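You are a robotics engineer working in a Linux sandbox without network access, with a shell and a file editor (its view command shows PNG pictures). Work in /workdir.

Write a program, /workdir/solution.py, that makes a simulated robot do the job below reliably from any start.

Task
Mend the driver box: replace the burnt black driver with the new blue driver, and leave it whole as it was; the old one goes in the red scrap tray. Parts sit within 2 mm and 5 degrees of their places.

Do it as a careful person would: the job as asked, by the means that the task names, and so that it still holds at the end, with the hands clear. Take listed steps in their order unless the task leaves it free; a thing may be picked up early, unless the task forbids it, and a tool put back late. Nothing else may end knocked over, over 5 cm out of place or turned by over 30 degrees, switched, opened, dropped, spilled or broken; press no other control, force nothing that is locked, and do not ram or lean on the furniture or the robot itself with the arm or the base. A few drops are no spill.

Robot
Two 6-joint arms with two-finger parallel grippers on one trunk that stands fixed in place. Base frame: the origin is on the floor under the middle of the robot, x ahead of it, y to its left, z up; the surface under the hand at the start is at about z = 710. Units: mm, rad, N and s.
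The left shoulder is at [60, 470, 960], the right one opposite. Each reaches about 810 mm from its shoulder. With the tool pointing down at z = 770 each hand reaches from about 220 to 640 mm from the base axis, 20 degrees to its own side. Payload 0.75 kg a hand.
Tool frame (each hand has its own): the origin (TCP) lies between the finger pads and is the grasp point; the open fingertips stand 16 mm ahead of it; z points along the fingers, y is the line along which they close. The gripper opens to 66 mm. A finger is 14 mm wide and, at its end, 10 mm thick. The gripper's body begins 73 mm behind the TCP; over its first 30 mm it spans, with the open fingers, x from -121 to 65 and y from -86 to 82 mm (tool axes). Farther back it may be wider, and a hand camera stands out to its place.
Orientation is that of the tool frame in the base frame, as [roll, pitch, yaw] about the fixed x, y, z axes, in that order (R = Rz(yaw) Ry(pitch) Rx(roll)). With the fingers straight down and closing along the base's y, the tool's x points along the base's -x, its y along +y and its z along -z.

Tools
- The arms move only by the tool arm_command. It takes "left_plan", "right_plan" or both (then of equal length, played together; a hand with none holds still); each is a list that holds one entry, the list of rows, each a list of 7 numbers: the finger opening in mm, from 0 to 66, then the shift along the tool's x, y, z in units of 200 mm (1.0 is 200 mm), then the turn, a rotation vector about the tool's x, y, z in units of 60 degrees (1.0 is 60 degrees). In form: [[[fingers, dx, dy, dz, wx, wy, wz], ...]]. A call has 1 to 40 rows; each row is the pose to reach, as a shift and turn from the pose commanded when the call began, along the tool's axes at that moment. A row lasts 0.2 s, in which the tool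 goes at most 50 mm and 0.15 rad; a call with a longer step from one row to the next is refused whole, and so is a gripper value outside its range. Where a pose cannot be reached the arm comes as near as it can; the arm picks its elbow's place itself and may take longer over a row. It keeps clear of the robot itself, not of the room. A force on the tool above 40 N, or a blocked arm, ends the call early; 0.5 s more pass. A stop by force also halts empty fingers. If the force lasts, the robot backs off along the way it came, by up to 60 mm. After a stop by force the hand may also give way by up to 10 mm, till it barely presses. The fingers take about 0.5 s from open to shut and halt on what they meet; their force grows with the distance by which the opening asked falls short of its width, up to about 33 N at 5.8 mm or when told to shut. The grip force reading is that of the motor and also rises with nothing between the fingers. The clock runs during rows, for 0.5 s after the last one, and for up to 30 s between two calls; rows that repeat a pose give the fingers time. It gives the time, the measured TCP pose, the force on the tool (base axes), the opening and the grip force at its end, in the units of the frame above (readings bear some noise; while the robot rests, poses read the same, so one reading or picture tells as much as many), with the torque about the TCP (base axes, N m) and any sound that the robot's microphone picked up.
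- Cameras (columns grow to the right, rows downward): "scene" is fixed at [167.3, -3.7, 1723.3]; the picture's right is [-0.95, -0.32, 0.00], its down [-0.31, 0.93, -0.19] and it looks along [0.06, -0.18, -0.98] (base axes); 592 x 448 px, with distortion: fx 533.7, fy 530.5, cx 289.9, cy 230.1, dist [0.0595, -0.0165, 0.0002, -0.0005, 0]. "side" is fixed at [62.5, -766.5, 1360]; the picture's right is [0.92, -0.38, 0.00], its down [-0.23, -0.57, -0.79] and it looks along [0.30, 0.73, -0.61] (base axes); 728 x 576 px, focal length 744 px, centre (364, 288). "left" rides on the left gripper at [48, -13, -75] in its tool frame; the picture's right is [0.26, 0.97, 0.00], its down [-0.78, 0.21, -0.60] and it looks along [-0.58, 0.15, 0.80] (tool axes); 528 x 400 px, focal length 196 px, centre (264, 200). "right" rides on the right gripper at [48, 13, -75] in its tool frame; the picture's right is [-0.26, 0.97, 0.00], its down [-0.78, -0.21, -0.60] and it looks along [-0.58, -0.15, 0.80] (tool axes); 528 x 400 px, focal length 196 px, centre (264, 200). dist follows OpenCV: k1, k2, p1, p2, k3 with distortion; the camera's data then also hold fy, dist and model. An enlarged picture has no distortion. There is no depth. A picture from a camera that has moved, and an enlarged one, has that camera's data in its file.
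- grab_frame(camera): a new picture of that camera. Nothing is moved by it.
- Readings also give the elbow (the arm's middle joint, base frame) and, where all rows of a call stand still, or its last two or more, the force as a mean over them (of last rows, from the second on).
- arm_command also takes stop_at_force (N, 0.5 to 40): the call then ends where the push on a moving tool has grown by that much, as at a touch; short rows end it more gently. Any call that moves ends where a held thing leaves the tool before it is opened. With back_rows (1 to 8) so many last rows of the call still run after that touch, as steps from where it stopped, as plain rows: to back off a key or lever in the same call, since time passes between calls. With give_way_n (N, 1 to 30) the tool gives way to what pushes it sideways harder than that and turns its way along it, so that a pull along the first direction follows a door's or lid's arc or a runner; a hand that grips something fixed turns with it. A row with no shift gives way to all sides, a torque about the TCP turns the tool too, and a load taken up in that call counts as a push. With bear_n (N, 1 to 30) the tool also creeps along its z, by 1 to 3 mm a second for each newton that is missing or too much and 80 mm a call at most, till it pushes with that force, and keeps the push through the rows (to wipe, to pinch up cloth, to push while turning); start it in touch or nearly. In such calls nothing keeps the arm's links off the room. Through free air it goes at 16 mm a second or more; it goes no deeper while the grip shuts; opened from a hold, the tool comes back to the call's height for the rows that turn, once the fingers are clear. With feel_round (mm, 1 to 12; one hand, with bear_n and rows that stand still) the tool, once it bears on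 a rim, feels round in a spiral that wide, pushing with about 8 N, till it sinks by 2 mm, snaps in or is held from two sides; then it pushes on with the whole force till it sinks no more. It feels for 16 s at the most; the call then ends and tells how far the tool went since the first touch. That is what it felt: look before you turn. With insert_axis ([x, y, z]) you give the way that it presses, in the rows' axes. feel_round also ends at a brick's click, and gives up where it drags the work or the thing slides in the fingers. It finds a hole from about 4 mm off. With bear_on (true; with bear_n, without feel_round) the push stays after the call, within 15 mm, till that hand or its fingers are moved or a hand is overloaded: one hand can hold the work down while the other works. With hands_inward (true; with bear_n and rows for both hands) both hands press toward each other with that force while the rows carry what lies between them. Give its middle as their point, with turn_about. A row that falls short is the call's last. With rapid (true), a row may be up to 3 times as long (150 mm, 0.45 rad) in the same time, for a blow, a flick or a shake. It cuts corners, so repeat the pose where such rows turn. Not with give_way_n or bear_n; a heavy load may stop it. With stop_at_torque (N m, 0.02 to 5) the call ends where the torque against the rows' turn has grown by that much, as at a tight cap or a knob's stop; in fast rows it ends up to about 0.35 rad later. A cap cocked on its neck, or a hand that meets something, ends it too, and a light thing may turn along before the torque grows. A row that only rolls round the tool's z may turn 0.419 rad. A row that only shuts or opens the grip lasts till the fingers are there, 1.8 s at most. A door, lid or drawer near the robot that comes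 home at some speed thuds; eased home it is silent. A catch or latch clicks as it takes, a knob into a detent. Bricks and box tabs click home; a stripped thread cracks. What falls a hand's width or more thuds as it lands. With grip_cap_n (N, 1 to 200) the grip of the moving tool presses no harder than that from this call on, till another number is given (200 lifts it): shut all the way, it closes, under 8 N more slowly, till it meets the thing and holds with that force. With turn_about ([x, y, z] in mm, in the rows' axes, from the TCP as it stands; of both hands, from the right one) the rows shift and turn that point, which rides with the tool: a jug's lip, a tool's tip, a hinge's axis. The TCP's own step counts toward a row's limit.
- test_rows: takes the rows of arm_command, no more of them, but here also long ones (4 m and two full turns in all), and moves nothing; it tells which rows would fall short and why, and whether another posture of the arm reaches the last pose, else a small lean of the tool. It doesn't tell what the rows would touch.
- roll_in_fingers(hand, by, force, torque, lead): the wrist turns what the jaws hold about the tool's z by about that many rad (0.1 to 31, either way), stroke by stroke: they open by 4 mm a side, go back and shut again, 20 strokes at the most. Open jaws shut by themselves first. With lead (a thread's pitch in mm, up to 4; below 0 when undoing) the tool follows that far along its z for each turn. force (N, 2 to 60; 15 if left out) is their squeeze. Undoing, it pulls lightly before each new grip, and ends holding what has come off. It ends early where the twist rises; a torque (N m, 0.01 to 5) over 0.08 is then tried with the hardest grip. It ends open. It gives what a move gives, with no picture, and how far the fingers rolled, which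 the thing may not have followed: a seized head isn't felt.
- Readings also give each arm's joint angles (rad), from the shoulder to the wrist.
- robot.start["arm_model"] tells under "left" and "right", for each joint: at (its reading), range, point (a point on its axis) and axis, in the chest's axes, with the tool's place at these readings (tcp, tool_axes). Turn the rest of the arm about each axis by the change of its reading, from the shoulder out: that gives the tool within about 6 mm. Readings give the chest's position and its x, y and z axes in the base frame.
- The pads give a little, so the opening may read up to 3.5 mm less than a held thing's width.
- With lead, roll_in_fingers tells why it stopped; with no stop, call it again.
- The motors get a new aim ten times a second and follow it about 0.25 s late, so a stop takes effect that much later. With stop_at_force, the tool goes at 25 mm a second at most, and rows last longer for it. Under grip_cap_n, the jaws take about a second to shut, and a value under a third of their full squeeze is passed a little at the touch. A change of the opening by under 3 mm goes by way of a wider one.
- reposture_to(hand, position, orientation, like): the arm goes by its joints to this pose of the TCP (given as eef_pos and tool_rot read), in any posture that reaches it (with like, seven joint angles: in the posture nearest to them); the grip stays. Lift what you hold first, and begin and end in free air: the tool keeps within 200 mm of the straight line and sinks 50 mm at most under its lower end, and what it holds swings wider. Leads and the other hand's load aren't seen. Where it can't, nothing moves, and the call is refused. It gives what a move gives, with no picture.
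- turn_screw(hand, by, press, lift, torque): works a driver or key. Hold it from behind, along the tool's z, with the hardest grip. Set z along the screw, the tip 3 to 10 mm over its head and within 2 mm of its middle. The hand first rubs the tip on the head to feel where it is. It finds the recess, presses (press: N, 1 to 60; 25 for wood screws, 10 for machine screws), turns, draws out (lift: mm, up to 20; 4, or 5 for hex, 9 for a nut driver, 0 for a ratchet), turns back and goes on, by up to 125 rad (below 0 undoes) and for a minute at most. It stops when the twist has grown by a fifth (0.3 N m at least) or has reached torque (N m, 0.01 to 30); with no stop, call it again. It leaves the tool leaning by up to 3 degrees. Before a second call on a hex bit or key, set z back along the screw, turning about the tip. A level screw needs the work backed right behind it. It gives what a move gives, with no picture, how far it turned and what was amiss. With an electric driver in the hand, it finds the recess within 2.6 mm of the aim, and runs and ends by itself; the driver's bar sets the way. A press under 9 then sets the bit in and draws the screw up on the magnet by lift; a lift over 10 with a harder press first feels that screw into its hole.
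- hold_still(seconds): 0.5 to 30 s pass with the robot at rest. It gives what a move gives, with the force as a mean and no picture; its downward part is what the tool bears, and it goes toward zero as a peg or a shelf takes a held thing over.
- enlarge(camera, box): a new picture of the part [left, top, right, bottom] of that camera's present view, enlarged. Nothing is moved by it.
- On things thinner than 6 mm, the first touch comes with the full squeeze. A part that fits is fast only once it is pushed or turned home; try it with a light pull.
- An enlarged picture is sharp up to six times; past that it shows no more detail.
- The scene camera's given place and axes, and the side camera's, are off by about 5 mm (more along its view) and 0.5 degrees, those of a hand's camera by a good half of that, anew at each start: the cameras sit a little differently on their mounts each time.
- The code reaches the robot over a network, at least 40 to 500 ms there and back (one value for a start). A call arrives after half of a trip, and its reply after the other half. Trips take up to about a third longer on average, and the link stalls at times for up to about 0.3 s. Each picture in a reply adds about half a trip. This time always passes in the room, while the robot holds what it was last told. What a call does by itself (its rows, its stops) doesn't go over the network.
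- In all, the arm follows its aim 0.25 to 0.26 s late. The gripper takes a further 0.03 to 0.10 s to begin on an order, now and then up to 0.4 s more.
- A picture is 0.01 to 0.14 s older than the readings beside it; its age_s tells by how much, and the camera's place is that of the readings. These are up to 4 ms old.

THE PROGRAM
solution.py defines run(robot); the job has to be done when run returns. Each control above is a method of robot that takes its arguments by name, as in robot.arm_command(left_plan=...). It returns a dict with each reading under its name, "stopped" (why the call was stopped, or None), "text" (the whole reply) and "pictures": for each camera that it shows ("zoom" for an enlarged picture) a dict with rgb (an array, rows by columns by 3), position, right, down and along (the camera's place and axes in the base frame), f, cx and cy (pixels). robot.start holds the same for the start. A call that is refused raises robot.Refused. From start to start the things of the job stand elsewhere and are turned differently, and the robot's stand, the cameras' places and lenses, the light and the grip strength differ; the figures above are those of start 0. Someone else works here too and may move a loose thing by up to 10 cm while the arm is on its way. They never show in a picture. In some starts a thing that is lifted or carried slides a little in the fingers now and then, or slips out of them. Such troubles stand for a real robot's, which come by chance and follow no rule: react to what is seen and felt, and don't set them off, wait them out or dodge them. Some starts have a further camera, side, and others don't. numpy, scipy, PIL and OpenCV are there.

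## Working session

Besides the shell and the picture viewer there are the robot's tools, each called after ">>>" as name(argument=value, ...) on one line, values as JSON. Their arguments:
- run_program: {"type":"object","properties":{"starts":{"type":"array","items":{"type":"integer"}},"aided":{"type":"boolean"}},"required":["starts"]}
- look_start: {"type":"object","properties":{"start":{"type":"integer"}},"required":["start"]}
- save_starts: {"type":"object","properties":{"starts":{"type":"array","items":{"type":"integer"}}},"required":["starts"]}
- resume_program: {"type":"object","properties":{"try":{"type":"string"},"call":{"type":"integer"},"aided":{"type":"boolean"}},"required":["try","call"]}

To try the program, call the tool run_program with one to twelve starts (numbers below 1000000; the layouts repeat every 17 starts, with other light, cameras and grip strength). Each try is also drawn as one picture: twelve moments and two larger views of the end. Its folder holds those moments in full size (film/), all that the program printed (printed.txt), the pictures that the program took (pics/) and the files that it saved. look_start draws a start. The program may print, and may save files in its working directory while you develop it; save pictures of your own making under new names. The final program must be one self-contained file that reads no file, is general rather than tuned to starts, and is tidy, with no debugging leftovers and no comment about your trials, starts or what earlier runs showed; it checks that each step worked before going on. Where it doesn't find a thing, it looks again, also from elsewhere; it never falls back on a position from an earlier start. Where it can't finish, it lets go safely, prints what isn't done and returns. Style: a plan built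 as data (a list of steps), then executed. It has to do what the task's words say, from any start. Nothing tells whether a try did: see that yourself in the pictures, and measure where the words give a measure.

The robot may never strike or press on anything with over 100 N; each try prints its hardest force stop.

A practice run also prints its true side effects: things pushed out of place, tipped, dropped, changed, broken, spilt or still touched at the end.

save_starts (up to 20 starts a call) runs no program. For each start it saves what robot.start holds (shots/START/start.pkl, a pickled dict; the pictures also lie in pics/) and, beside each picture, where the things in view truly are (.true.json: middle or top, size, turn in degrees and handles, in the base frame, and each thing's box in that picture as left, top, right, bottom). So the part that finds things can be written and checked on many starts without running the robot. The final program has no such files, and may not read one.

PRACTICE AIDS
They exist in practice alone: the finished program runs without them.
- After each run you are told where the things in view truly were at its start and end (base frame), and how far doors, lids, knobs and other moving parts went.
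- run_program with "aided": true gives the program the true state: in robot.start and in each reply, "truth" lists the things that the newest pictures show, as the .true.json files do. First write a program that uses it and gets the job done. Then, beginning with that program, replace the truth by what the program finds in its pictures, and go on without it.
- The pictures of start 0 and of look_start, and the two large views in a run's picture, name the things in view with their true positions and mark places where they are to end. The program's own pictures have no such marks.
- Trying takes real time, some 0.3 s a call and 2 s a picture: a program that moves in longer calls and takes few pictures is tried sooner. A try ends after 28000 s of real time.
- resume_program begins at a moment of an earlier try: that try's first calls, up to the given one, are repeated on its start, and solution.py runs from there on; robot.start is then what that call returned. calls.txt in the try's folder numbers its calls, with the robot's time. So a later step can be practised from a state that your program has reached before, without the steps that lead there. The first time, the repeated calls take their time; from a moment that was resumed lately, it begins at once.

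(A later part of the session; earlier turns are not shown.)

```bash
cd /workdir && cat src/a_geometry.py src/b_vision.py
```

```text
from collections import namedtuple
from copy import copy
from functools import lru_cache
from itertools import product

import cv2
import numpy as np
from scipy.spatial import ConvexHull
from scipy.spatial.transform import Rotation

# ---------------------------------------------------------------- poses (4 x 4 matrices, mm)

UP = np.array([0.0, 0.0, 1.0])


def turn(vector):
    return Rotation.from_rotvec(vector).as_matrix()


def turn_vector(matrix):
    return Rotation.from_matrix(matrix[:3, :3]).as_rotvec()


def pose(position=(0, 0, 0), rotation=None):
    T = np.eye(4)
    T[:3, 3] = position
    if rotation is not None:
        T[:3, :3] = rotation
    return T


def flat_pose(x, y, z, yaw=0.0):
    return pose((x, y, z), turn((0, 0, yaw)))


def inverse(T):
    return pose(-T[:3, :3].T @ T[:3, 3], T[:3, :3].T)


def apply(T, points):
    return np.asarray(points, float) @ T[:3, :3].T + T[:3, 3]


def shifted(T, shift):
    return pose(shift) @ T


def raised(T, height):
    return shifted(T, (0, 0, height))


def nudged(T, twist, about=None):
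    """T shifted by twist[:3] and turned by twist[3:] (base axes) about a point, by default its origin."""
    about = T[:3, 3] if about is None else about
    R = turn(twist[3:])
    return pose(about + twist[:3] - R @ about, R) @ T


def twist_between(A, B, point=(0, 0, 0)):
    """The shift of a point of A's frame, and the turn, that take A to B (base axes)."""
    return np.r_[apply(B, point) - apply(A, point), turn_vector(B[:3, :3] @ A[:3, :3].T)]


def between(A, B, reach, angle):
    """Evenly spaced poses after A up to B, no farther apart than reach (mm) and angle (rad)."""
    twist = twist_between(A, B)
    count = max(1, int(np.ceil(max(length(twist[:3]) / reach, length(twist[3:]) / angle))))
    return [nudged(A, twist * (k + 1) / count) for k in range(count)]


def apart(poses, T):
    """Roughly how far things of a hand's size at some poses are from one at another."""
    return (np.abs(poses - T)[:, :3] @ (60, 60, 60, 1)).max(1)


def yaw_of(T):
    return np.arctan2(T[1, 0], T[0, 0])


def on_level(T, z):
    return flat_pose(*T[:2, 3], z, yaw_of(T))


def length(vector):
    return float(np.linalg.norm(vector))


def likeliest(rated, count):
    """The best few of some pairs (rating, thing), without their ratings."""
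    return [thing for _, thing in sorted(rated, key=lambda entry: -entry[0])[:count]]


# ---------------------------------------------------------------- pictures and the fitting of shapes

NOTHING, YELLOW, BLUE, RED, GREEN, WHITE, SHADE, DARK, METAL, HOLE, SCREEN, BUSY = range(12)


def ramp(value, low, high):
    return np.clip((value - low) / (high - low), 0.0, 1.0)


def colour_shares(rgb):
    """How yellow, blue, red and green each pixel is (0 to 1), indexed by material in the last axis."""
    r, g, b = np.moveaxis(rgb, -1, 0)
    top = np.maximum(np.maximum(r, g), b) + 12.0
    shares = np.zeros(rgb.shape[:-1] + (GREEN + 1,), np.float32)
    shares[..., YELLOW] = ramp((np.minimum(r, g) - b) / top, 0.12, 0.45) * ramp((r - g) / top, -0.25, -0.08)
    shares[..., BLUE] = ramp((b - r) / top, 0.15, 0.40) * ramp((b - g) / top, 0.02, 0.15)
    shares[..., RED] = ramp((r - g) / top, 0.20, 0.42) * ramp((g - b) / top, 0.35, 0.18)
    shares[..., GREEN] = ramp((g - r) / top, 0.06, 0.25) * ramp((g - b) / top, 0.0, 0.10)
    return shares


class View:
    """A picture with its camera."""

    def __init__(self, picture):
        self.rgb = picture["rgb"].astype(np.float32)
        self.size = np.array(self.rgb.shape[1::-1], float)
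        self.eye = np.array(picture["position"], float)
        left, _, right = np.linalg.svd(np.array([picture[k] for k in ("right", "down", "along")], float))
        self.axes = left @ right
        self.focal = np.array([picture["f"], picture.get("fy", picture["f"])], float)
        self.centre = np.array([picture["cx"], picture["cy"]], float)
        self.radial = np.array(picture.get("dist", np.zeros(5)), float)[[0, 1, 4]]
        self.blurred = {}
        self.screens = []
        self.earlier = None

    @property
    def frame(self):
        return pose(self.eye, self.axes.T)

    def carried(self, T):
        """The same picture with its camera moved by T."""
        view = copy(self)
        view.eye, view.axes = apply(T, self.eye), self.axes @ T[:3, :3].T
        view.screens = [(shape, T @ place) for shape, place in self.screens]
        return view

    def tint(self, colour):
        """How much (0 to 1) of a colour each pixel has.

        DARK stands for grey that is darker than its surroundings, BUSY for whatever is neither plain nor the
        same as in an earlier picture.
        """
        light = cv2.GaussianBlur(self.rgb.max(-1), (0, 0), 0.7) + 4.0
        if colour == BUSY:
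            spread = cv2.morphologyEx(np.log(light + 8), cv2.MORPH_GRADIENT, np.ones((5, 5)))
            if self.earlier is not None:
                change = cv2.GaussianBlur(np.log((self.rgb + 12) / (self.earlier + 12)), (0, 0), 1.0)
                spread = np.minimum(spread, 2 * cv2.dilate(np.abs(change).max(-1), np.ones((5, 5))) - 0.04)
            return ramp(spread, 0.07, 0.3)
        shares = colour_shares(self.rgb)
        if colour != DARK:
            return shares[..., colour]
        light *= 1 + 0.6 * shares[..., GREEN]
        depth = (TABLE_Z - self.eye[2]) / min(self.rays(self.size / 2)[2], -0.3)
        scale = np.clip(0.5 * depth / self.focal[0], 0.04, 1)
        coarse = cv2.resize(np.minimum(light, 255), None, fx=scale, fy=scale, interpolation=cv2.INTER_AREA)
        around = cv2.resize(cv2.medianBlur(coarse.astype(np.uint8), 31), light.shape[::-1])
        return ramp(light / around, 0.68, 0.48) * (1 - shares.max(-1))

    def unhidden(self, bodies=(), above=-np.inf, colours=()):
        """1 for each pixel that shows neither the camera's own fingers nor what the bodies have above a height or
        in one of the colours."""
        columns, rows = np.meshgrid(*(np.arange(2.0, n, 4.0) for n in self.size))
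        rays = self.rays(np.stack([columns.ravel(), rows.ravel()], 1))
        free = np.ones(len(rays), np.float32)
        for group, lowest in ((self.screens, -np.inf), (list(bodies), above)):
            if group:
                depth, material, _ = cast_all(group, self.eye, rays)
                high = self.eye[2] + np.minimum(depth, 1e5) * rays[:, 2] > lowest
                free[np.isfinite(depth) & (high | np.isin(material, colours))] = 0
        return cv2.resize(free.reshape(rows.shape), self.rgb.shape[1::-1], interpolation=cv2.INTER_LINEAR).round()

    def stretch(self, xy):
        r2 = (xy ** 2).sum(-1, keepdims=True)
        return 1 + r2 * (self.radial[0] + r2 * (self.radial[1] + r2 * self.radial[2]))

    def project(self, points):
        local = (np.asarray(points, float) - self.eye) @ self.axes.T
        depth = np.maximum(local[..., 2], 1e-3)
        xy = np.clip(local[..., :2] / depth[..., None], -8, 8)
        return xy * self.stretch(np.clip(xy, -0.9, 0.9)) * self.focal + self.centre, depth

    def rays(self, pixels):
        """Directions whose multiples by a depth lead from the eye to what the pixels show."""
        xy = seen = (np.asarray(pixels, float) - self.centre) / self.focal
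        for _ in range(4 if self.radial.any() else 0):
            xy = seen / self.stretch(xy)
        return xy @ self.axes[:2] + self.axes[2]

    def on_plane(self, pixel, point, normal):
        ray = self.rays(pixel)
        return self.eye + ray * ((point - self.eye) @ normal) / (ray @ normal)

    def inside(self, pixels, margin=0.0):
        return np.all((pixels >= margin) & (pixels <= self.size - margin), -1)

    def sample(self, pixels, blur=0.0):
        blur = round(2 * blur) / 2
        if blur not in self.blurred:
            self.blurred[blur] = cv2.GaussianBlur(self.rgb, (0, 0), blur) if blur else self.rgb
        return sample_image(self.blurred[blur], pixels)


def sample_image(image, pixels):
    grid = (pixels.reshape(-1, 2) - 0.5).astype(np.float32)
    padded = np.zeros((-(-len(grid) // 512) * 512, 2), np.float32)
    padded[:len(grid)] = grid
    values = cv2.remap(image, padded.reshape(-1, 512, 2), None, cv2.INTER_LINEAR, borderMode=cv2.BORDER_REPLICATE)
    return values.reshape(len(padded), -1)[:len(grid)].reshape(pixels.shape[:-1] + image.shape[2:])


class Shape:
    """Blocks (x0, x1, y0, y1, z0, z1, material, traced) and convex hulls (corners, material, traced edges).

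    Points along the traced edges are looked for in pictures; the rest only hides what lies behind it.
    """

    def __init__(self, blocks=(), hulls=(), spacing=1.0):
        self.blocks = list(blocks)
        table = np.array([b[:7] for b in self.blocks], float).reshape(-1, 7)
        self.low, self.high = table[:, 0:6:2], table[:, 1:6:2]
        self.materials = table[:, 6].astype(int)
        self.hulls = [(np.unique(ConvexHull(c).equations.round(6), axis=0), m) for c, m, _ in hulls]
        lines = [line for b in self.blocks if b[7] for line in block_edges(b)]
        lines += [(c[i], c[j]) for c, _, edges in hulls for i, j in edges]
        corners = np.vstack([self.low, self.high] + [c for c, _, _ in hulls])
        self.corners = np.array(list(product(*zip(corners.min(0), corners.max(0)))))
        self.middle = self.corners.mean(0)
        self.lines = np.array(lines, float).reshape(-1, 2, 3)
        spans = self.lines[:, 1] - self.lines[:, 0]
        counts = np.maximum(1, np.round(np.linalg.norm(spans, axis=1) / spacing)).astype(int)
        self.line_of = np.repeat(np.arange(len(counts)), counts)
        self.place_on_line = np.arange(counts.sum()) - np.repeat(np.cumsum(counts) - counts, counts)
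        self.share = (self.place_on_line + 0.5) / counts[self.line_of]
        self.points = self.lines[self.line_of, 0] + self.share[:, None] * spans[self.line_of]
        self.steps = (spans / counts[:, None])[self.line_of]

    def cast(self, T, eye, rays):
        """Depth, material and face number of the first surface along each ray."""
        start = apply(inverse(T), eye).astype(np.float32)
        rays = (rays @ T[:3, :3]).astype(np.float32)
        rays[np.abs(rays) < 1e-7] = 1e-7
        each = np.arange(len(rays))
        depth = np.full(len(rays), np.inf)
        material, face = np.zeros(len(rays), int), np.zeros(len(rays), int)
        if self.blocks:
            entries, leave = [], np.inf
            for k in range(3):
                a = (self.low[:, k] - start[k]).astype(np.float32) / rays[:, k, None]
                b = (self.high[:, k] - start[k]).astype(np.float32) / rays[:, k, None]
                entries.append(np.minimum(a, b))
                leave = np.minimum(leave, np.maximum(a, b))
            enter = np.maximum(np.maximum(entries[0], entries[1]), entries[2])
            enter[(enter > leave) | (enter < 0)] = np.inf
            first = enter.argmin(1)
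            depth = enter[each, first].astype(float)
            hit = np.isfinite(depth)
            material = self.materials[first] * hit
            face = (1 + np.argmax([e[each, first] for e in entries], 0)) * hit
        for planes, stuff in self.hulls:
            slope = rays @ planes[:, :3].T
            crossing = -(planes[:, :3] @ start + planes[:, 3]) / np.where(np.abs(slope) < 1e-9, 1e-9, slope)
            entering = np.where(slope < 0, crossing, -np.inf)
            enter = entering.max(1)
            hit = (enter <= np.where(slope >= 0, crossing, np.inf).min(1)) & (enter > 0) & (enter < depth)
            depth[hit], material[hit], face[hit] = enter[hit], stuff, 4 + entering.argmax(1)[hit]
        return depth, material, face


def block_edges(block):
    spans = [block[0:2], block[2:4], block[4:6]]
    if spans[2][1] - spans[2][0] < 0.2:
        spans[2] = spans[2][1:]
    for axis in range(3):
        if len(spans[axis]) == 2:
            for rest in product(*(spans[k] for k in range(3) if k != axis)):
                yield [rest[:axis] + (end,) + rest[axis:] for end in spans[axis]]


def cast_all(bodies, eye, rays):
    depth, material, face = bodies[0][0].cast(bodies[0][1], eye, rays)
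    for shape, T in bodies[1:]:
        d, m, f = shape.cast(T, eye, rays)
        nearer = d < depth
        depth[nearer], material[nearer], face[nearer] = d[nearer], m[nearer], f[nearer]
    return depth, material, face


Edges = namedtuple("Edges", "view index normals behind ahead")
Match = namedtuple("Match", "view index normals pixels weights expected")
Fit = namedtuple("Fit", "pose share count")


def visible_edges(shape, T, view, others, creases=True):
    """The shape's edge points that the view shows clearly, with the materials on their two sides.

    Creases, the edges within one material, are easily mistaken for one another from afar. A driver's red board
    is thin and counts as one face.
    """
    points = apply(T, shape.points)
    pixels, depth = view.project(points)
    along = view.project(points + 0.1 * shape.steps @ T[:3, :3].T)[0] - pixels
    pitch = 10 * np.linalg.norm(along, axis=1) + 1e-6
    every = np.ceil(4.0 / pitch).astype(int)
    index = np.flatnonzero(view.inside(pixels, 4) & (depth > 15) & (shape.place_on_line % every == every // 2))
    pixels, depth = pixels[index], depth[index]
    normals = along[index, ::-1] * (-10, 10) / pitch[index, None]
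    probes = pixels + np.array([-1.8, -0.3, 0.3, 1.8])[:, None, None] * normals
    hits = cast_all([(shape, T)] + view.screens + list(others), view.eye, view.rays(probes.reshape(-1, 2)))
    far, material, face = (h.reshape(4, -1) for h in hits)
    far = np.minimum(far, 1e5)
    label = material * 64 + face * (material != RED)
    slack = 0.4 + 2.5 * depth / view.focal[0]
    clear = (label[0] == label[1]) & (label[2] == label[3]) & (label[1] != label[2])
    clear &= np.abs(np.minimum(far[1], far[2]) - depth) < slack
    clear &= (material[1] != SCREEN) & (material[2] != SCREEN)
    clear &= (material[1] != material[2]) | (np.isin(material[1], (BLUE, WHITE)) & creases)
    clear &= np.isin(material[1:3], (NOTHING, METAL)).sum(0) < 2
    return Edges(view, index[clear], normals[clear], material[1][clear], material[2][clear])


BRIGHTNESS = np.array([0, 1, 0, 0, 0, 2, 0, -2, 0, -1, 0])


def brightness_order(behind, ahead):
    """1 where the material ahead is the brighter one, -1 where it is the darker, 0 where it may be either."""
    either = np.isin(behind, (NOTHING, WHITE)) & np.isin(ahead, (NOTHING, WHITE))
    return np.sign(BRIGHTNESS[ahead] - BRIGHTNESS[behind]) * ~(either | (behind == SHADE) | (ahead == SHADE))


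def edge_scores(profiles, behind, ahead):
    """How well each place along a colour profile passes from the one material to the other."""
    shares = colour_shares(profiles)
    light = np.log(np.dstack([profiles.mean(-1), profiles[..., ::2]]) + 12.0)
    rise, red_rise, blue_rise = np.moveaxis(light[:, 4:] - light[:, :-4], -1, 0)
    total, terms = np.zeros(rise.shape), np.zeros(len(rise))
    for material, sign in ((behind, -1), (ahead, 1)):
        tinted = (material >= YELLOW) & (material <= GREEN) & (behind != ahead)
        own = shares[np.arange(len(shares)), :, np.where(tinted, material, 0)]
        total += sign * (own[:, 4:] - own[:, :-4])
        terms += tinted
    order = brightness_order(behind, ahead)
    total += np.tanh(2.5 * order[:, None] * rise)
    terms += order != 0
    plain = terms == 0
    change = np.where(behind[:, None] == BLUE, 3 * np.abs(rise), 8 * np.hypot(rise, 2 * (red_rise - blue_rise)))
    total[plain] = 0.6 * np.tanh(change[plain])
    return total / np.maximum(terms, 1)[:, None]


def edge_contrast(shape, T, view, shifts, width, others=()):
    """For each shift of a pose, how far the steps in brightness across the shape's edges stand out from chance."""
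    edges = visible_edges(shape, T, view, others)
    if not len(edges.index):
        return np.zeros(len(shifts))
    pixels, depth = view.project(apply(T, shape.points[edges.index]) + shifts[:, None])
    step = max(1.0, width * view.focal[0] / np.median(depth))
    behind, ahead = (view.sample(pixels + k * step * edges.normals, step / 2).mean(-1) + 12 for k in (-1, 1))
    order, rise = brightness_order(edges.behind, edges.ahead), np.tanh(2 * np.log(ahead / behind))
    return (np.where(order, order * rise, np.abs(rise)) * view.inside(pixels)).sum(1) / np.sqrt(len(order))


def match_edges(shape, T, edges, reach):
    """Look for each edge point across its edge, up to reach (mm) away."""
    view = edges.view
    pixels, depth = view.project(apply(T, shape.points[edges.index]))
    radius = np.maximum(2.5, reach * view.focal[0] / depth)
    step = float(np.clip(np.median(radius) / 10, 0.8, 4.0))
    half = int(min(24, np.ceil(radius.max() / step))) + 2
    offsets = step * np.arange(-half, half + 1)
    line = pixels[:, None] + offsets[:, None] * edges.normals[:, None]
    aside = step * edges.normals[:, None, ::-1] * (1.3, -1.3)
    blur = 0.5 * step if step > 1 else 0.0
    profiles = sum(view.sample(line + k * aside, blur) for k in (-1, 0, 1)) / 3
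    slope = np.linalg.norm(profiles[:, 2:] - profiles[:, :-2], axis=-1)
    peak = (slope[:, 1:-1] >= slope[:, :-2]) & (slope[:, 1:-1] > slope[:, 2:]) & (slope[:, 1:-1] > 3)
    distance = np.abs(offsets[2:-2]) / radius[:, None]
    score = edge_scores(profiles, edges.behind, edges.ahead)
    rated = score * peak * (distance <= 1) * (1 - 0.5 * distance ** 2) * view.inside(line[:, 2:-2], 2)
    each, best = np.arange(len(rated)), rated.argmax(1)
    a, b, c = (slope[each, best + k] for k in range(3))
    found = offsets[best + 2] + step * np.clip(0.5 * (c - a) / np.maximum(2 * b - a - c, 1e-6), -0.5, 0.5)
    good = rated[each, best] > 0.12
    pixels = pixels + found[:, None] * edges.normals
    weights = np.minimum(1.0, 1.5 * score[each, best]) / step ** 2
    return Match(view, edges.index[good], edges.normals[good], pixels[good], weights[good], len(good))


def edge_errors(points, match):
    pixels, depth = match.view.project(points)
    return ((pixels - match.pixels) * match.normals).sum(1), depth


def fit_shape(shape, T, views, reaches, leeway, others=(), prior=None, pivot=None):
    """Move a shape till its edges lie on the pictures' edges.

    reaches: the search distances (mm) of the rounds. leeway: the shift (mm) and the turn about the pivot (rad)
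    by which the pose may differ from the prior one. others: (shape, pose) pairs that may hide it or lie behind it.
    """
    prior = T if prior is None else prior
    centre = shape.middle if pivot is None else apply(inverse(prior), pivot)
    stiffness = np.diag(1.0 / np.asarray(leeway, float) ** 2)
    probe = np.array([0.05] * 3 + [5e-4] * 3)
    agreeing = expected = 0
    for reach in reaches:
        edges = [e for e in (visible_edges(shape, T, v, others, reach <= 1) for v in views) if len(e.index)]
        matches = [match_edges(shape, T, e, reach) for e in edges]
        expected = sum(m.expected for m in matches)
        for scale in (0.6, 0.4, 0.3, 0.25, 0.2):
            about = apply(T, centre)
            moved = [nudged(T, twist, about) for twist in np.diag(probe)]
            normal, pull, agreeing = stiffness.copy(), stiffness @ twist_between(T, prior, centre), 0
            for m in matches:
                local = shape.points[m.index]
                error, depth = edge_errors(apply(T, local), m)
                slopes = np.stack([edge_errors(apply(M, local), m)[0] - error for M in moved], 1) / probe
                per_mm = m.view.focal[0] / depth
                width = np.maximum(0.6, scale * reach * per_mm)
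                weights = m.weights / (1 + (error / width) ** 2) ** 2 / (1 + (0.15 * per_mm) ** 2)
                normal += slopes.T @ (slopes * weights[:, None])
                pull -= slopes.T @ (weights * error)
                agreeing += int((np.abs(error) < np.maximum(0.9, 0.25 * per_mm)).sum())
            T = nudged(T, np.linalg.solve(normal, pull), about)
    return Fit(T, agreeing / max(expected, 1), agreeing)


Pattern = namedtuple("Pattern", "colour points plain")


def pattern(colour, coloured, plain, spacing=12.0):
    """Strokes (strings of points) on a thing that have a colour, and strokes on or by it that lack it."""
    groups = []
    for strokes in (coloured, plain):
        legs = [(a, b) for stroke in strokes for a, b in zip(np.array(stroke, float), np.array(stroke[1:], float))]
        groups.append(np.vstack([np.linspace(a, b, int(length(b - a) / spacing) + 1, False) for a, b in legs]))
    return Pattern(colour, np.vstack(groups), np.repeat((0, 1), [len(group) for group in groups]))


def find_pattern(wanted, view, z, middle, reach, yaws, hidden_by=(), count=1, cell=5.0):
    """The best places (score up to 1, pose) for a pattern that stands at the height z within reach of middle."""
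    margin = int(np.linalg.norm(wanted.points[:, :2], axis=1).max() / cell) + 2
    xs, ys = (m + cell * np.arange(-int(r / cell) - margin, int(r / cell) + margin + 1) for m, r in zip(middle, reach))
    grid = np.stack(np.meshgrid(xs, ys, [0.0], indexing="ij"), -1)[:, :, 0]
    free = view.unhidden(hidden_by, z + wanted.points[:, 2].min())
    layers = np.dstack([view.tint(wanted.colour) * free, free])
    heights, level_of = np.unique(np.round(wanted.points[:, 2] / 7) * 7, return_inverse=True)
    maps = []
    for height in heights:
        pixels, depth = view.project(grid + (0, 0, z + height))
        shown = np.float32(view.inside(pixels) & (depth > 20))[..., None]
        maps.append(cv2.GaussianBlur(sample_image(layers, pixels) * shown, (0, 0), 0.8))
    nx, ny = len(xs) - 2 * margin, len(ys) - 2 * margin
    scores = np.zeros((len(yaws), nx, ny), np.float32)
    for score, yaw in zip(scores, yaws):
        cells = np.round(apply(flat_pose(0, 0, 0, yaw), wanted.points)[:, :2] / cell).astype(int) + margin
        sums = np.zeros((2, nx, ny, 2), np.float32)
        for (i, j), level, plain in zip(cells, level_of, wanted.plain):
            sums[plain] += maps[level][i:i + nx, j:j + ny]
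        tinted, seen = np.moveaxis(sums / np.bincount(wanted.plain)[:, None, None, None], -1, 0)
        score += (tinted[0] / (seen[0] + 0.01) - tinted[1] / (seen[1] + 0.01)) * np.sqrt(seen.min(0))
    found = []
    for _ in range(count):
        k, i, j = np.unravel_index(scores.argmax(), scores.shape)
        found.append((float(scores[k, i, j]), flat_pose(xs[margin + i], ys[margin + j], z, yaws[k])))
        scores[:, max(0, i - margin // 2):i + margin // 2, max(0, j - margin // 2):j + margin // 2] = -1
    return found


def small_spots(view, colours, z, hidden_by=()):
    """Where (at the height z) the view shows a patch as large as a driver in some colours, and how surely.
    The first colour counts most."""
    tint = np.max([view.tint(colour) * (1 if colour == colours[0] else 0.7) for colour in colours], 0)
    grid = np.stack(np.meshgrid(np.arange(150.0, 760, 3), np.arange(-520.0, 520, 3), [z]), -1)[:, :, 0]
    pixels, depth = view.project(grid)
    flat = sample_image(tint * view.unhidden(hidden_by, z + 2, colours), pixels) * (view.inside(pixels) & (depth > 20))
    within = cv2.GaussianBlur(flat, (0, 0), 1.7)
    circle = cv2.circle(np.zeros((17, 17), np.uint8), (8, 8), 8, 1)
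    excess = within - (cv2.dilate(within, circle) + cv2.filter2D(within, -1, circle / circle.sum())) / 2
    peaks = (excess > 0.08) & (excess == cv2.dilate(excess, np.ones((9, 9))))
    return list(zip(np.minimum(1.0, excess[peaks] / 0.6), grid[peaks]))


class Likeness:
    """Compares the colours about a point of a view with those that a shape would show there."""

    SIZE, MARGIN = 64, 14

    def __init__(self, view, point, radius, colours, hidden_by=()):
        middle, depth = view.project(point)
        self.view, self.colours = view, colours
        self.step = radius * view.focal[0] / depth / (self.SIZE / 2 - self.MARGIN)
        steps = self.step * np.arange(self.SIZE)
        pixels = middle + np.stack(np.meshgrid(steps, steps), -1) - steps.mean()
        self.rays = view.rays(pixels[self.MARGIN:-self.MARGIN, self.MARGIN:-self.MARGIN])
        free = view.unhidden(hidden_by, point[2] + 2, colours)
        layers = np.dstack([view.tint(colour) * free for colour in colours] + [free])
        layers = sample_image(cv2.GaussianBlur(layers, (0, 0), max(0.5, 0.3 * self.step)), pixels)
        self.spectra = np.fft.rfft2(np.moveaxis(layers, -1, 0) * view.inside(pixels))

    def rate(self, shape, T, slide=None):
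        """The overlap (0 to 1) of the colours, and the pose. Given the normal of a plane as slide, the shape is
        shifted in that plane to where the overlap is greatest."""
        material = shape.cast(T, self.view.eye, self.rays.reshape(-1, 3))[1].reshape(self.rays.shape[:2])
        masks = [material == colour for colour in self.colours] + [material != SCREEN]
        drawn, seen, span = np.fft.rfft2(masks, (self.SIZE,) * 2).conj(), self.spectra, 2 * self.MARGIN + 1
        sums = np.fft.irfft2([seen[:-1] * drawn[:-1], seen[:-1] * drawn[-1] + seen[-1] * drawn[:-1]])[..., :span, :span]
        common, either = sums[0], sums[1] - sums[0]
        overlap = np.average(common / (either + 3), 0, np.sqrt(either + 1))
        if slide is None:
            return float(overlap[self.MARGIN, self.MARGIN]), T
        shift = (np.array(cv2.minMaxLoc(overlap)[3]) - self.MARGIN) * self.step
        middle = apply(T, shape.middle)
        there = self.view.on_plane(self.view.project(middle)[0] + shift, middle, slide)
        return float(overlap.max()), shifted(T, there - middle)
```

```bash
cd /workdir && cat src/c_models.py src/d_kinematics.py src/e_hand.py
```

```text
# ---------------------------------------------------------------- the things of the job (mm)

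TABLE_Z = 710.0
BOARD_Z = TABLE_Z + 42.0
TRAY_FLOOR = 4.0
SLOTS = (-57.0, -19.0, 19.0, 57.0)
SEAT_Z = 3.0
PIN_LENGTH = 5.9
SINK_MIDDLE = 1.05
DRIVER_HEIGHT = 24.75
HOOD_HEIGHT = 35.0


def driver_blocks(burnt=False, pins=True):
    """A driver stands on the tips of its pins; its yellow end points along -x."""
    sink, board = (DARK, DARK) if burnt else (BLUE, RED)
    blocks = [(-11.95, 11.95, -9, 9, 8.4, 9.9, board, True),
              (-11.95, -6.85, -9, 9, 9.9, 9.95, YELLOW, True),
              (-11, -7.4, -1.8, 1.8, 9.9, 11.2, SCREEN, False),
              (-5.85, 7.95, -6.46, 6.46, 9.9, 13.4, sink, True)]
    blocks += [(-5.85, 7.95, y - 0.68, y + 0.68, 13.4, DRIVER_HEIGHT, sink, True) for y in np.linspace(-5.78, 5.78, 5)]
    for y in (-6.35, 6.35):
        blocks.append((-10.2, 10.2, y - 1.27, y + 1.27, PIN_LENGTH, 8.4, DARK, True))
        if pins:
            blocks.append((-9.3, 9.3, y - 0.4, y + 0.4, 0, PIN_LENGTH, SCREEN, False))
    return blocks


def placed(blocks, x, y, z):
    return [tuple(np.add(b[:6], (x, x, y, y, z, z))) + b[6:] for b in blocks]


@lru_cache
def box_shape(drivers):
    """The box's origin is the middle of its board. drivers: "good", "unknown" or None for each slot."""
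    blocks = [(-55, 55, -100, 100, -42, -1.6, METAL, False), (-49.8, 49.8, -94.6, 94.6, -1.6, 0, GREEN, True)]
    blocks += [(-20.2, 20.2, y - 2.35, y + 2.35, 0, 8.2, DARK, True) for y in (-78.8, 78.8)]
    for y, driver in zip(SLOTS, drivers):
        slot = [(-18.1, -12.95, -9.6, 9.6, 0, 0.05, YELLOW, True),
                (33.15, 43.05, -13, 3.9, 0, 8.75, WHITE, True),
                (34, 43, 8, 17, 0, 11.3, SCREEN, False)]
        slot += [(-11.5, 11.5, row - 2.3, row + 2.3, 0, 8.55, DARK, True) for row in (-6.35, 6.35)]
        if driver == "unknown":
            slot.append((-12.5, 12.5, -9.5, 9.5, 8.6, SEAT_Z + DRIVER_HEIGHT, SCREEN, False))
        elif driver:
            slot += placed(driver_blocks(pins=False), 0, 0, SEAT_Z)
        blocks += placed(slot, 0, y, 0)
    return Shape(blocks)


def hood_blocks(slots=True):
    """The hood stands on its open side, with its slotted top up."""
    x, y, z = 21.6, 82.6, HOOD_HEIGHT - 2.4
    blocks = [(-24, 24, -85, 85, z, HOOD_HEIGHT, WHITE, True), (-x, x, -y, y, z - 0.03, z, SHADE, False)]
    for side in (-1, 1):
        blocks += [(*sorted((side * x, side * 24)), -85, 85, 0, z, WHITE, True),
                   (-x, x, *sorted((side * y, side * 85)), 0, z, WHITE, True),
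                   (side * x - 0.03, side * x + 0.03, -y, y, 0.03, z, SHADE, False),
                   (-x, x, side * y - 0.03, side * y + 0.03, 0.03, z, SHADE, False)]
    return blocks + [(-15, 15, y - 2, y + 2, z - 0.06, HOOD_HEIGHT + 0.03, HOLE, slots) for y in range(-70, 71, 10)]


def finger_shape(opening, material=DARK):
    """The last 30 mm of both fingers, about the point between their pads."""
    hulls = []
    for side in (-1, 1):
        corners = []
        for back in (0, 30):
            front, rear = 4.94 + 0.19 * back, -4.94 - 0.36 * back
            inner, outer = opening / 2 - 0.17 + 0.106 * back, opening / 2 + 1.51 + 0.458 * back
            outline = ((front, inner), (front, outer), (rear, outer), (rear, inner))
            corners += [(x, side * (y + 0.011 * x), 16 - back + 0.043 * x) for x, y in outline]
        edges = [(i, (i + 1) % 4) for i in range(4)] + [(i, i + 4) for i in range(4)]
        hulls.append((np.array(corners), material, edges))
    return Shape(hulls=hulls)


def finger_screen(opening):
    """All that the fingers may hide from their own camera."""
    hulls = []
    for side in (-1, 1):
        corners = []
        for back, inner, outer, front, rear in ((-0.6, -0.6, 2.2, 5.4, -5.6), (30, 2.2, 16.5, 11.2, -17),
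                                                (45, 3.5, 36, 19, -40), (70, 5, 50, 24, -70)):
            corners += [(x, side * (opening / 2 + y), 16 - back) for x in (front, rear) for y in (inner, outer)]
        hulls += [(np.array(corners[k:k + 8]), SCREEN, []) for k in (0, 4, 8)]
    return Shape(hulls=hulls)


def tray_shape(x, y, height):
    walls = [(s * x - 1.5, s * x + 1.5, -y, y, 0, height, METAL, False) for s in (-1, 1)]
    walls += [(-x, x, s * y - 1.5, s * y + 1.5, 0, height, METAL, False) for s in (-1, 1)]
    return Shape(walls + [(-x, x, -y, y, 0, TRAY_FLOOR, METAL, False)])


SCRAP_TRAY = tray_shape(48.5, 53.5, 25)
SPARES_TRAY = tray_shape(38.5, 43.5, 9)
PLATFORM = Shape([(-500, 188, -999, 999, TABLE_Z, 835, NOTHING, False)])
NEW_DRIVER = Shape(driver_blocks(), spacing=0.5)
BURNT_DRIVER = Shape(driver_blocks(burnt=True), spacing=0.5)
DRIVER_OUTLINE = Shape([block[:7] + (True,) for block in driver_blocks()])
HOOD = Shape(hood_blocks())
CLOSED_BOX = Shape(box_shape((None,) * 4).blocks + hood_blocks())
OUTLINES = {HOOD: Shape(hood_blocks(slots=False)),
            CLOSED_BOX: Shape(box_shape((None,) * 4).blocks + hood_blocks(slots=False))}


def ring(x, y, z):
    return [(x, y, z), (-x, y, z), (-x, -y, z), (x, -y, z), (x, y, z)]


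def on_leaflet(*points):
    """Points of the leaflet's sheet, each given by how far it is to the left and up from the middle of its foot."""
    return [(up * np.sin(LEAFLET_LEAN), left, up * np.cos(LEAFLET_LEAN)) for left, up in points]


LEAFLET_LEAN = 0.468
BOX_PATTERN = pattern(GREEN, [[(28, -90, 0), (-45, -90, 0), (-45, 90, 0), (28, 90, 0)], [(-32, -85, 0), (-32, 85, 0)],
                              [(47, -90, 0), (47, 90, 0)]],
                      [ring(60, 105, 0), ring(14, 76, HOOD_HEIGHT), [(38, -62, 7), (38, 60, 7)]])
HOOD_PATTERN = pattern(BUSY, [ring(21, 83, HOOD_HEIGHT), ring(21, 83, 14)], [ring(48, 108, 14)], 9.0)
SCRAP_PATTERN = pattern(RED, [ring(44, 49, 25), ring(30, 35, 14)], [ring(60, 65, 25), ring(60, 65, 0)], 8.0)
SPARES_PATTERN = pattern(GREEN, [ring(35, 40, 7), ring(20, 25, 7)], [ring(47, 52, 7)], 8.0)
LEAFLET_PATTERN = pattern(
    GREEN, [on_leaflet((178, 215), (90, 188)), on_leaflet((165, 232), (85, 212)), on_leaflet((42, 212), (-46, 187)),
            on_leaflet((-88, 207), (-178, 183)), on_leaflet((174, 82), (48, 43), (28, 86)),
            on_leaflet((-18, 29), (-183, 29), (-183, 104), (-18, 104), (-18, 29))],
    [on_leaflet((195, 150), (-195, 150)), on_leaflet((195, 285), (-195, 285)), on_leaflet((3, 15), (3, 130)),
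     on_leaflet((155, 110), (55, 82)), on_leaflet((-35, 66), (-170, 66)), on_leaflet((190, 45), (90, 15)),
     on_leaflet((200, 20), (200, 270)), on_leaflet((-202, 20), (-202, 270))])
LEAFLET = Shape(hulls=[(np.array([(x, y, z) for x, z in ((-12, 0), (134, 285), (200, 0)) for y in (-220, 220)]),
                        NOTHING, [])])


def resting(blocks, axis, degrees):
    """A part's pose when it has rolled over by an angle and lies on a level surface."""
    R = turn(np.radians(degrees) * np.eye(3)[axis])
    corners = np.array([corner for b in blocks for corner in product(b[0:2], b[2:4], b[4:6])])
    middle = R @ (corners.min(0) + corners.max(0)) / 2
    return pose((*-middle[:2], -(corners @ R[2]).min()), R)


DRIVER_STOPS = [resting(driver_blocks(), *roll) for roll in ((0, 0), (0, 99.7), (0, -99.7), (1, 105), (1, -112.3))]
DRIVER_RESTS = DRIVER_STOPS + [resting(driver_blocks(), *roll) for roll in [*product((0, 1), (-74, 74)), (0, 180)]]
DRIVER_LEANS = [resting(driver_blocks(), *roll) for roll in ((0, 15), (0, -15), (1, 20), (1, -20))]
HOOD_STOPS = [resting(hood_blocks(), 0, degrees) for degrees in (0, 90, -90)]
HOOD_ROLLS = [resting(hood_blocks(), 1, degrees) for degrees in range(0, 360, 30)]
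HOOD_RESTS = HOOD_STOPS + HOOD_ROLLS[3::3]


# ---------------------------------------------------------------- the arms' kinematics

DOWN = np.diag([-1.0, 1.0, -1.0])


def pointing_down(heading=0.0, tilt=0.0):
    """A tool orientation: the hand camera looks along heading, and tilt swings the fingers that way too."""
    return turn((0, 0, heading)) @ DOWN @ turn((0, -tilt, 0))


class Chain:
    """An arm with a ball wrist, elbow up. Its joints: swing, shoulder, elbow, forearm roll, wrist, hand roll."""

    FLANGE = turn((0, -np.pi / 2, 0)) @ DOWN

    def __init__(self, start, side):
        model = start["arm_model"][side]
        chest = pose(start["chest position"], np.array(start["chest axes"], float).T)
        _, shoulder, _, elbow, _, wrist, _ = apply(chest, model["point"])
        self.shoulder = shoulder
        self.upper_arm, self.forearm = length(elbow - shoulder), length(wrist - elbow)
        self.hand = length(apply(chest, model["tcp"]) - wrist)
        self.most_bend, self.most_roll = model["range"][5][1], model["range"][6][1]
        self.most_dip = np.arcsin((shoulder - elbow)[2] / self.upper_arm) + model["range"][1][1] - model["at"][1]

    def span(self, T):
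        return T[..., :3, 3] - self.hand * T[..., :3, 2] - self.shoulder

    def joints(self, T):
        """The joint angles for one tool pose or an array of them."""
        x, y, z = np.moveaxis(self.span(T), -1, 0)
        a, b = self.upper_arm, self.forearm
        elbow = np.arccos(np.clip((x * x + y * y + z * z - a * a - b * b) / (2 * a * b), -1, 0.9995))
        swing = np.arctan2(y, x)
        shoulder = -np.arctan2(z, np.hypot(x, y)) - np.arctan2(b * np.sin(elbow), a + b * np.cos(elbow))
        forearm = Rotation.from_euler("ZY", np.stack([swing, shoulder + elbow], -1)).as_matrix()
        M = np.swapaxes(forearm, -1, -2) @ T[..., :3, :3] @ self.FLANGE.T
        wrist = np.arctan2(M[..., 1, 0], -M[..., 2, 0]), np.arccos(np.clip(M[..., 0, 0], -1, 1))
        return np.stack([swing, shoulder, elbow, *wrist, np.arctan2(M[..., 0, 1], M[..., 0, 2])], -1)

    def forward(self, joints):
        """The tool's pose and its Jacobian (mm, rad)."""
        R, point, axes, points = np.eye(3), self.shoulder, [], []
        links = (0, self.upper_arm, self.forearm, 0, 0, self.hand)
        for axis, angle, link in zip(np.eye(3)[[2, 1, 1, 0, 1, 0]], joints, links):
            axes.append(R @ axis)
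            points.append(point)
            R = R @ turn(axis * angle)
            point = point + link * R[:, 0]
        return pose(point, R @ self.FLANGE), np.hstack([np.cross(axes, point - np.array(points)), axes]).T

    def strain(self, T):
        """0 for an easy pose, 1 at the bounds of what the arm does well, more beyond them."""
        span = np.linalg.norm(self.span(T), axis=-1)
        _, dip, _, twist, bend, roll = np.moveaxis(self.joints(T), -1, 0)
        full = self.upper_arm + self.forearm
        return np.max([(span - full + 66) / 52, (290 - span) / 80, (dip - self.most_dip + 0.25) / 0.22,
                       (np.abs(twist) - 0.8) / 0.7, (0.7 - bend) / 0.4, (bend - self.most_bend + 0.4) / 0.28,
                       (np.abs(roll) - self.most_roll + 0.6) / 0.42, np.zeros_like(span)], axis=0)


# ---------------------------------------------------------------- one arm with its gripper and camera

OPEN, SHUT = 66.0, 0.0
PARKING_Z = TABLE_Z + 310.0


class Trouble(Exception):
    """Something did not go as meant."""


def backed(T, distance):
    """The fingers' pose moved as nearly upward as it can be without moving along their closing line."""
    up = UP - T[2, 1] * T[:3, 1]
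    return shifted(T, distance * up / length(up))


class Hand:
    """Moves the fingers to poses in the room as the hand's own camera sees it.

    The joints are soft and stick, so each rests somewhere in a band about its aim. The middles and widths of the
    bands are learnt from the readings, and the aim runs ahead of each joint by what that joint lags.
    misgivings are poses at which something has failed, and which are therefore chosen less readily.
    """

    USUAL_FINGERS = pose((3.7, 0.0, -1.5))
    HALF_BANDS = np.array([3.0, 20.0, 5.0, 3.5, 5.5, 3.5]) * 1e-3
    STIFFNESS = np.array([100.0, 150.0, 170.0, 80.0, 80.0, 15.0]) * 1e3

    def __init__(self, robot, side):
        self.robot, self.side = robot, side
        self.chain = Chain(robot.start, side)
        self.take_readings(robot.start)
        self.camera = View(robot.start["pictures"][side]).carried(inverse(self.reading))
        self.aim = self.reading.copy()
        self.opening = min(OPEN, self.width)
        self.fingers, self.finger_views = self.USUAL_FINGERS, []
        self.bias = np.zeros(6)
        self.play = np.stack([np.zeros(6), self.HALF_BANDS], 1)
        self.doubt = np.array([np.diag([0.02, 0.2 * half]) ** 2 for half in self.HALF_BANDS])
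        self.heard = ""
        self.misgivings = []

    def take_readings(self, reply):
        own = {key[len(self.side) + 1:]: value for key, value in reply.items() if key.startswith(self.side + "_")}
        self.reading = pose(own["eef_pos"], Rotation.from_euler("xyz", own["tool_rot"]).as_matrix())
        self.width, self.upthrust = own["grip_width"], own["ft_force"][2]

    @property
    def joints(self):
        return self.chain.joints(self.reading)

    @property
    def latched(self):
        """Whether, of the sounds of a catch, that of its taking was heard last."""
        return self.heard.rfind("snap") > self.heard.rfind("pop")

    @property
    def pose(self):
        """Where the fingers are in the room: the reading, put right by what the camera has shown."""
        return self.as_seen(self.reading)

    @property
    def empty(self):
        return self.width < 6

    def as_seen(self, reading):
        return nudged(reading @ self.fingers, self.bias)

    def as_read(self, T):
        """What the arm reads with the fingers at a pose, or at each of an array of poses."""
        T = np.array(T)
        T[..., :3, :3] = turn(-self.bias[3:]) @ T[..., :3, :3]
        T[..., :3, 3] -= self.bias[:3]
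        return T @ inverse(self.fingers)

    def correct(self, change):
        """Take in that the fingers, and all that their camera has just shown, really lie off by a change."""
        self.bias = twist_between(self.reading @ self.fingers, change @ self.pose)

    def picture(self, points=None):
        """A view in the tool's frame; with points, an enlarged one of the part that holds them. The arm creeps on
        a little after a move, so the camera's place also renews the reading."""
        if points is None:
            view = View(self.robot.grab_frame(camera=self.side)["pictures"][self.side])
        else:
            view = View(enlarged(self.robot, self.side, self.camera.carried(self.pose @ inverse(self.fingers)), points))
        self.reading = view.frame @ inverse(self.camera.frame)
        return view.carried(inverse(self.reading))

    def look(self, points=None):
        view = self.picture(points).carried(self.pose @ inverse(self.fingers))
        view.screens = [(finger_screen(self.width), self.pose)]
        return view

    def find_fingers(self):
        """The camera sits a little differently each time; pictures of the open fingers before several
        backgrounds tell how. Each call adds one."""
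        shape, usual = finger_shape(OPEN), self.USUAL_FINGERS
        outline = apply(self.pose @ inverse(self.fingers) @ usual, list(product((-18, 14), (-48, 48), (-12, 26))))
        self.finger_views.append(self.picture(outline))
        shifts = np.array(list(product(np.arange(-10.0, 11.0), repeat=3)))
        contrast = sum(edge_contrast(shape, usual, view, shifts, 1.0) for view in self.finger_views)
        fits = []
        for _ in range(6):
            shift = shifts[contrast.argmax()]
            contrast[np.abs(shifts - shift).max(1) < 2.5] = -np.inf
            fits.append(fit_shape(shape, shifted(usual, shift), self.finger_views, (1.5, 1, 0.6, 0.6),
                                  [3] * 3 + [0.003] * 3))
        fit = max(fits, key=lambda fit: fit.share)
        if fit.share > 0.6:
            self.fingers = fit.pose

    def command(self, control, **arguments):
        try:
            reply = control(**arguments)
        except self.robot.Refused as refusal:
            raise Trouble(f"the {self.side} arm refuses: {refusal}") from None
        self.take_readings(reply)
        self.heard += str(reply.get("heard", ""))
        return reply

    def send(self, aims, opening):
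        """Command a string of aims, cut into such rows and calls as the robot takes."""
        rows = [T for A, B in zip([self.aim] + aims, aims) for T in between(A, B, 48.0, 0.145)]
        self.opening = float(opening)
        for first in range(0, len(rows), 40):
            batch = rows[first:first + 40]
            steps = [inverse(self.aim) @ aim for aim in batch]
            plan = [[self.opening, *(s[:3, 3] / 200).tolist(), *(turn_vector(s) / np.radians(60)).tolist()]
                    for s in steps]
            reply = self.command(self.robot.arm_command, **{self.side + "_plan": [plan]})
            self.aim = batch[-1]
            stopped = reply["stopped"] or "out of reach" in reply["text"] and "cannot reach that far"
            if stopped:
                self.aim = self.reading
                angles = Rotation.from_matrix(self.aim[:3, :3]).as_euler("xyz")
                self.command(self.robot.reposture_to, hand=self.side, position=self.aim[:3, 3].tolist(),
                             orientation=angles.tolist())
                raise Trouble(f"the {self.side} arm stopped: {stopped}")

    def aim_for(self, reading, heading, force=0.0):
        """The aim that brings the joints, each moving one way (heading), to a reading against a downward force."""
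        J = self.chain.forward(self.chain.joints(reading))[1]
        return nudged(reading, J @ (heading * self.play[:, 1] - self.play[:, 0] + J[2] * force / self.STIFFNESS))

    def move(self, *poses, opening=None, pace=40.0, touching=False):
        """Go through poses in straight lines, by pace (mm) a row. The joints' lags are learnt where the fingers
        end free and near the table; high above it the joints bear another load."""
        last, setout, upthrust = self.reading, self.joints, self.upthrust
        heading, extreme, aims = np.zeros(6), setout, []
        for goal in map(self.as_read, poses):
            for T in between(last, goal, pace, min(0.13, pace / 150)):
                joints = self.chain.joints(T)
                turned = np.abs(joints - extreme) > 1e-3
                heading = np.where(turned, np.sign(joints - extreme), heading)
                extreme = np.where(turned, joints, extreme)
                aims.append(self.aim_for(T, heading))
            last = goal
        self.send(aims + aims[-1:] * (1 if pace < 15 else 3), self.opening if opening is None else opening)
        if not touching and self.upthrust < max(upthrust, 3) + 4 and self.reading[2, 3] < PARKING_Z - 35:
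            self.learn_play(heading, length(self.joints - setout))

    def push(self, goal, force):
        """Slowly build up a force (N, upward) on what holds the fingers at or short of a pose."""
        reading = self.as_read(goal)
        rates = self.chain.joints(raised(reading, np.sign(force))) - self.chain.joints(reading)
        aims = between(self.aim, self.aim_for(reading, np.clip(rates / 3e-4, -1, 1), force), 2.5, 0.02)
        self.send(aims + aims[-1:], self.opening)

    def learn_play(self, heading, travel):
        lag = self.joints - self.chain.joints(self.aim)
        for j in range(6):
            self.doubt[j] += np.diag([0.03 * travel + 3e-4, 0.1 * travel * self.HALF_BANDS[j] + 1e-4]) ** 2
            sense = np.array([1.0, -heading[j]])
            noise = 3e-3 + (0 if heading[j] else self.play[j, 1])
            gain = self.doubt[j] @ sense / (sense @ self.doubt[j] @ sense + noise ** 2)
            self.play[j] += gain * (lag[j] - sense @ self.play[j])
            self.doubt[j] -= np.outer(gain, sense @ self.doubt[j])
        self.play[:, 1] = np.clip(self.play[:, 1], 0.6 * self.HALF_BANDS, 1.6 * self.HALF_BANDS)

    def descend(self, goal):
        """Come down to a pose, again if the sticking joints leave the fingers off it. A light touch at the
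        very end does no harm."""
        lead, free = np.zeros(3), max(self.upthrust, 1.5)
        for misses in range(4):
            if misses:
                self.move(backed(goal, 10), pace=8)
            self.move(shifted(goal, lead), pace=5)
            miss = (self.pose - goal)[:3, 3]
            touching = self.upthrust > free + 5 or miss[2] > 7
            if touching and (miss[2] > 4 or length(miss[:2]) > 3):
                self.move(backed(goal, 40), pace=10, touching=True)
                raise Trouble(f"the {self.side} fingers meet something on their way down")
            miss[2] *= not touching
            if length(miss @ goal[:3, :3] / (2.2, 3.0, 2.5)) < 1:
                return
            lead = np.clip(lead - 0.5 * miss, -3, 3)

    def ease(self):
        """Stop pushing: aim each joint at the middle of its band, where it gives way to both sides alike."""
        self.move(self.pose, pace=10, touching=True)

    def grip(self, opening):
        self.send([self.aim] * 4, opening)


def enlarged(robot, camera, view, points):
    """A sharper picture of the part of a camera's view that holds the points."""
    pixels = np.clip(view.project(points)[0], 0, view.size)
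    share = np.clip((np.ptp(pixels, axis=0) / view.size).max(), 1 / 6, 0.95)
    half = np.floor(share * view.size / 2)
    middle = np.round(np.clip((pixels.min(0) + pixels.max(0)) / 2, half, view.size - half))
    return robot.enlarge(camera=camera, box=[int(v) for v in np.r_[middle - half, middle + half]])["pictures"]["zoom"]
```

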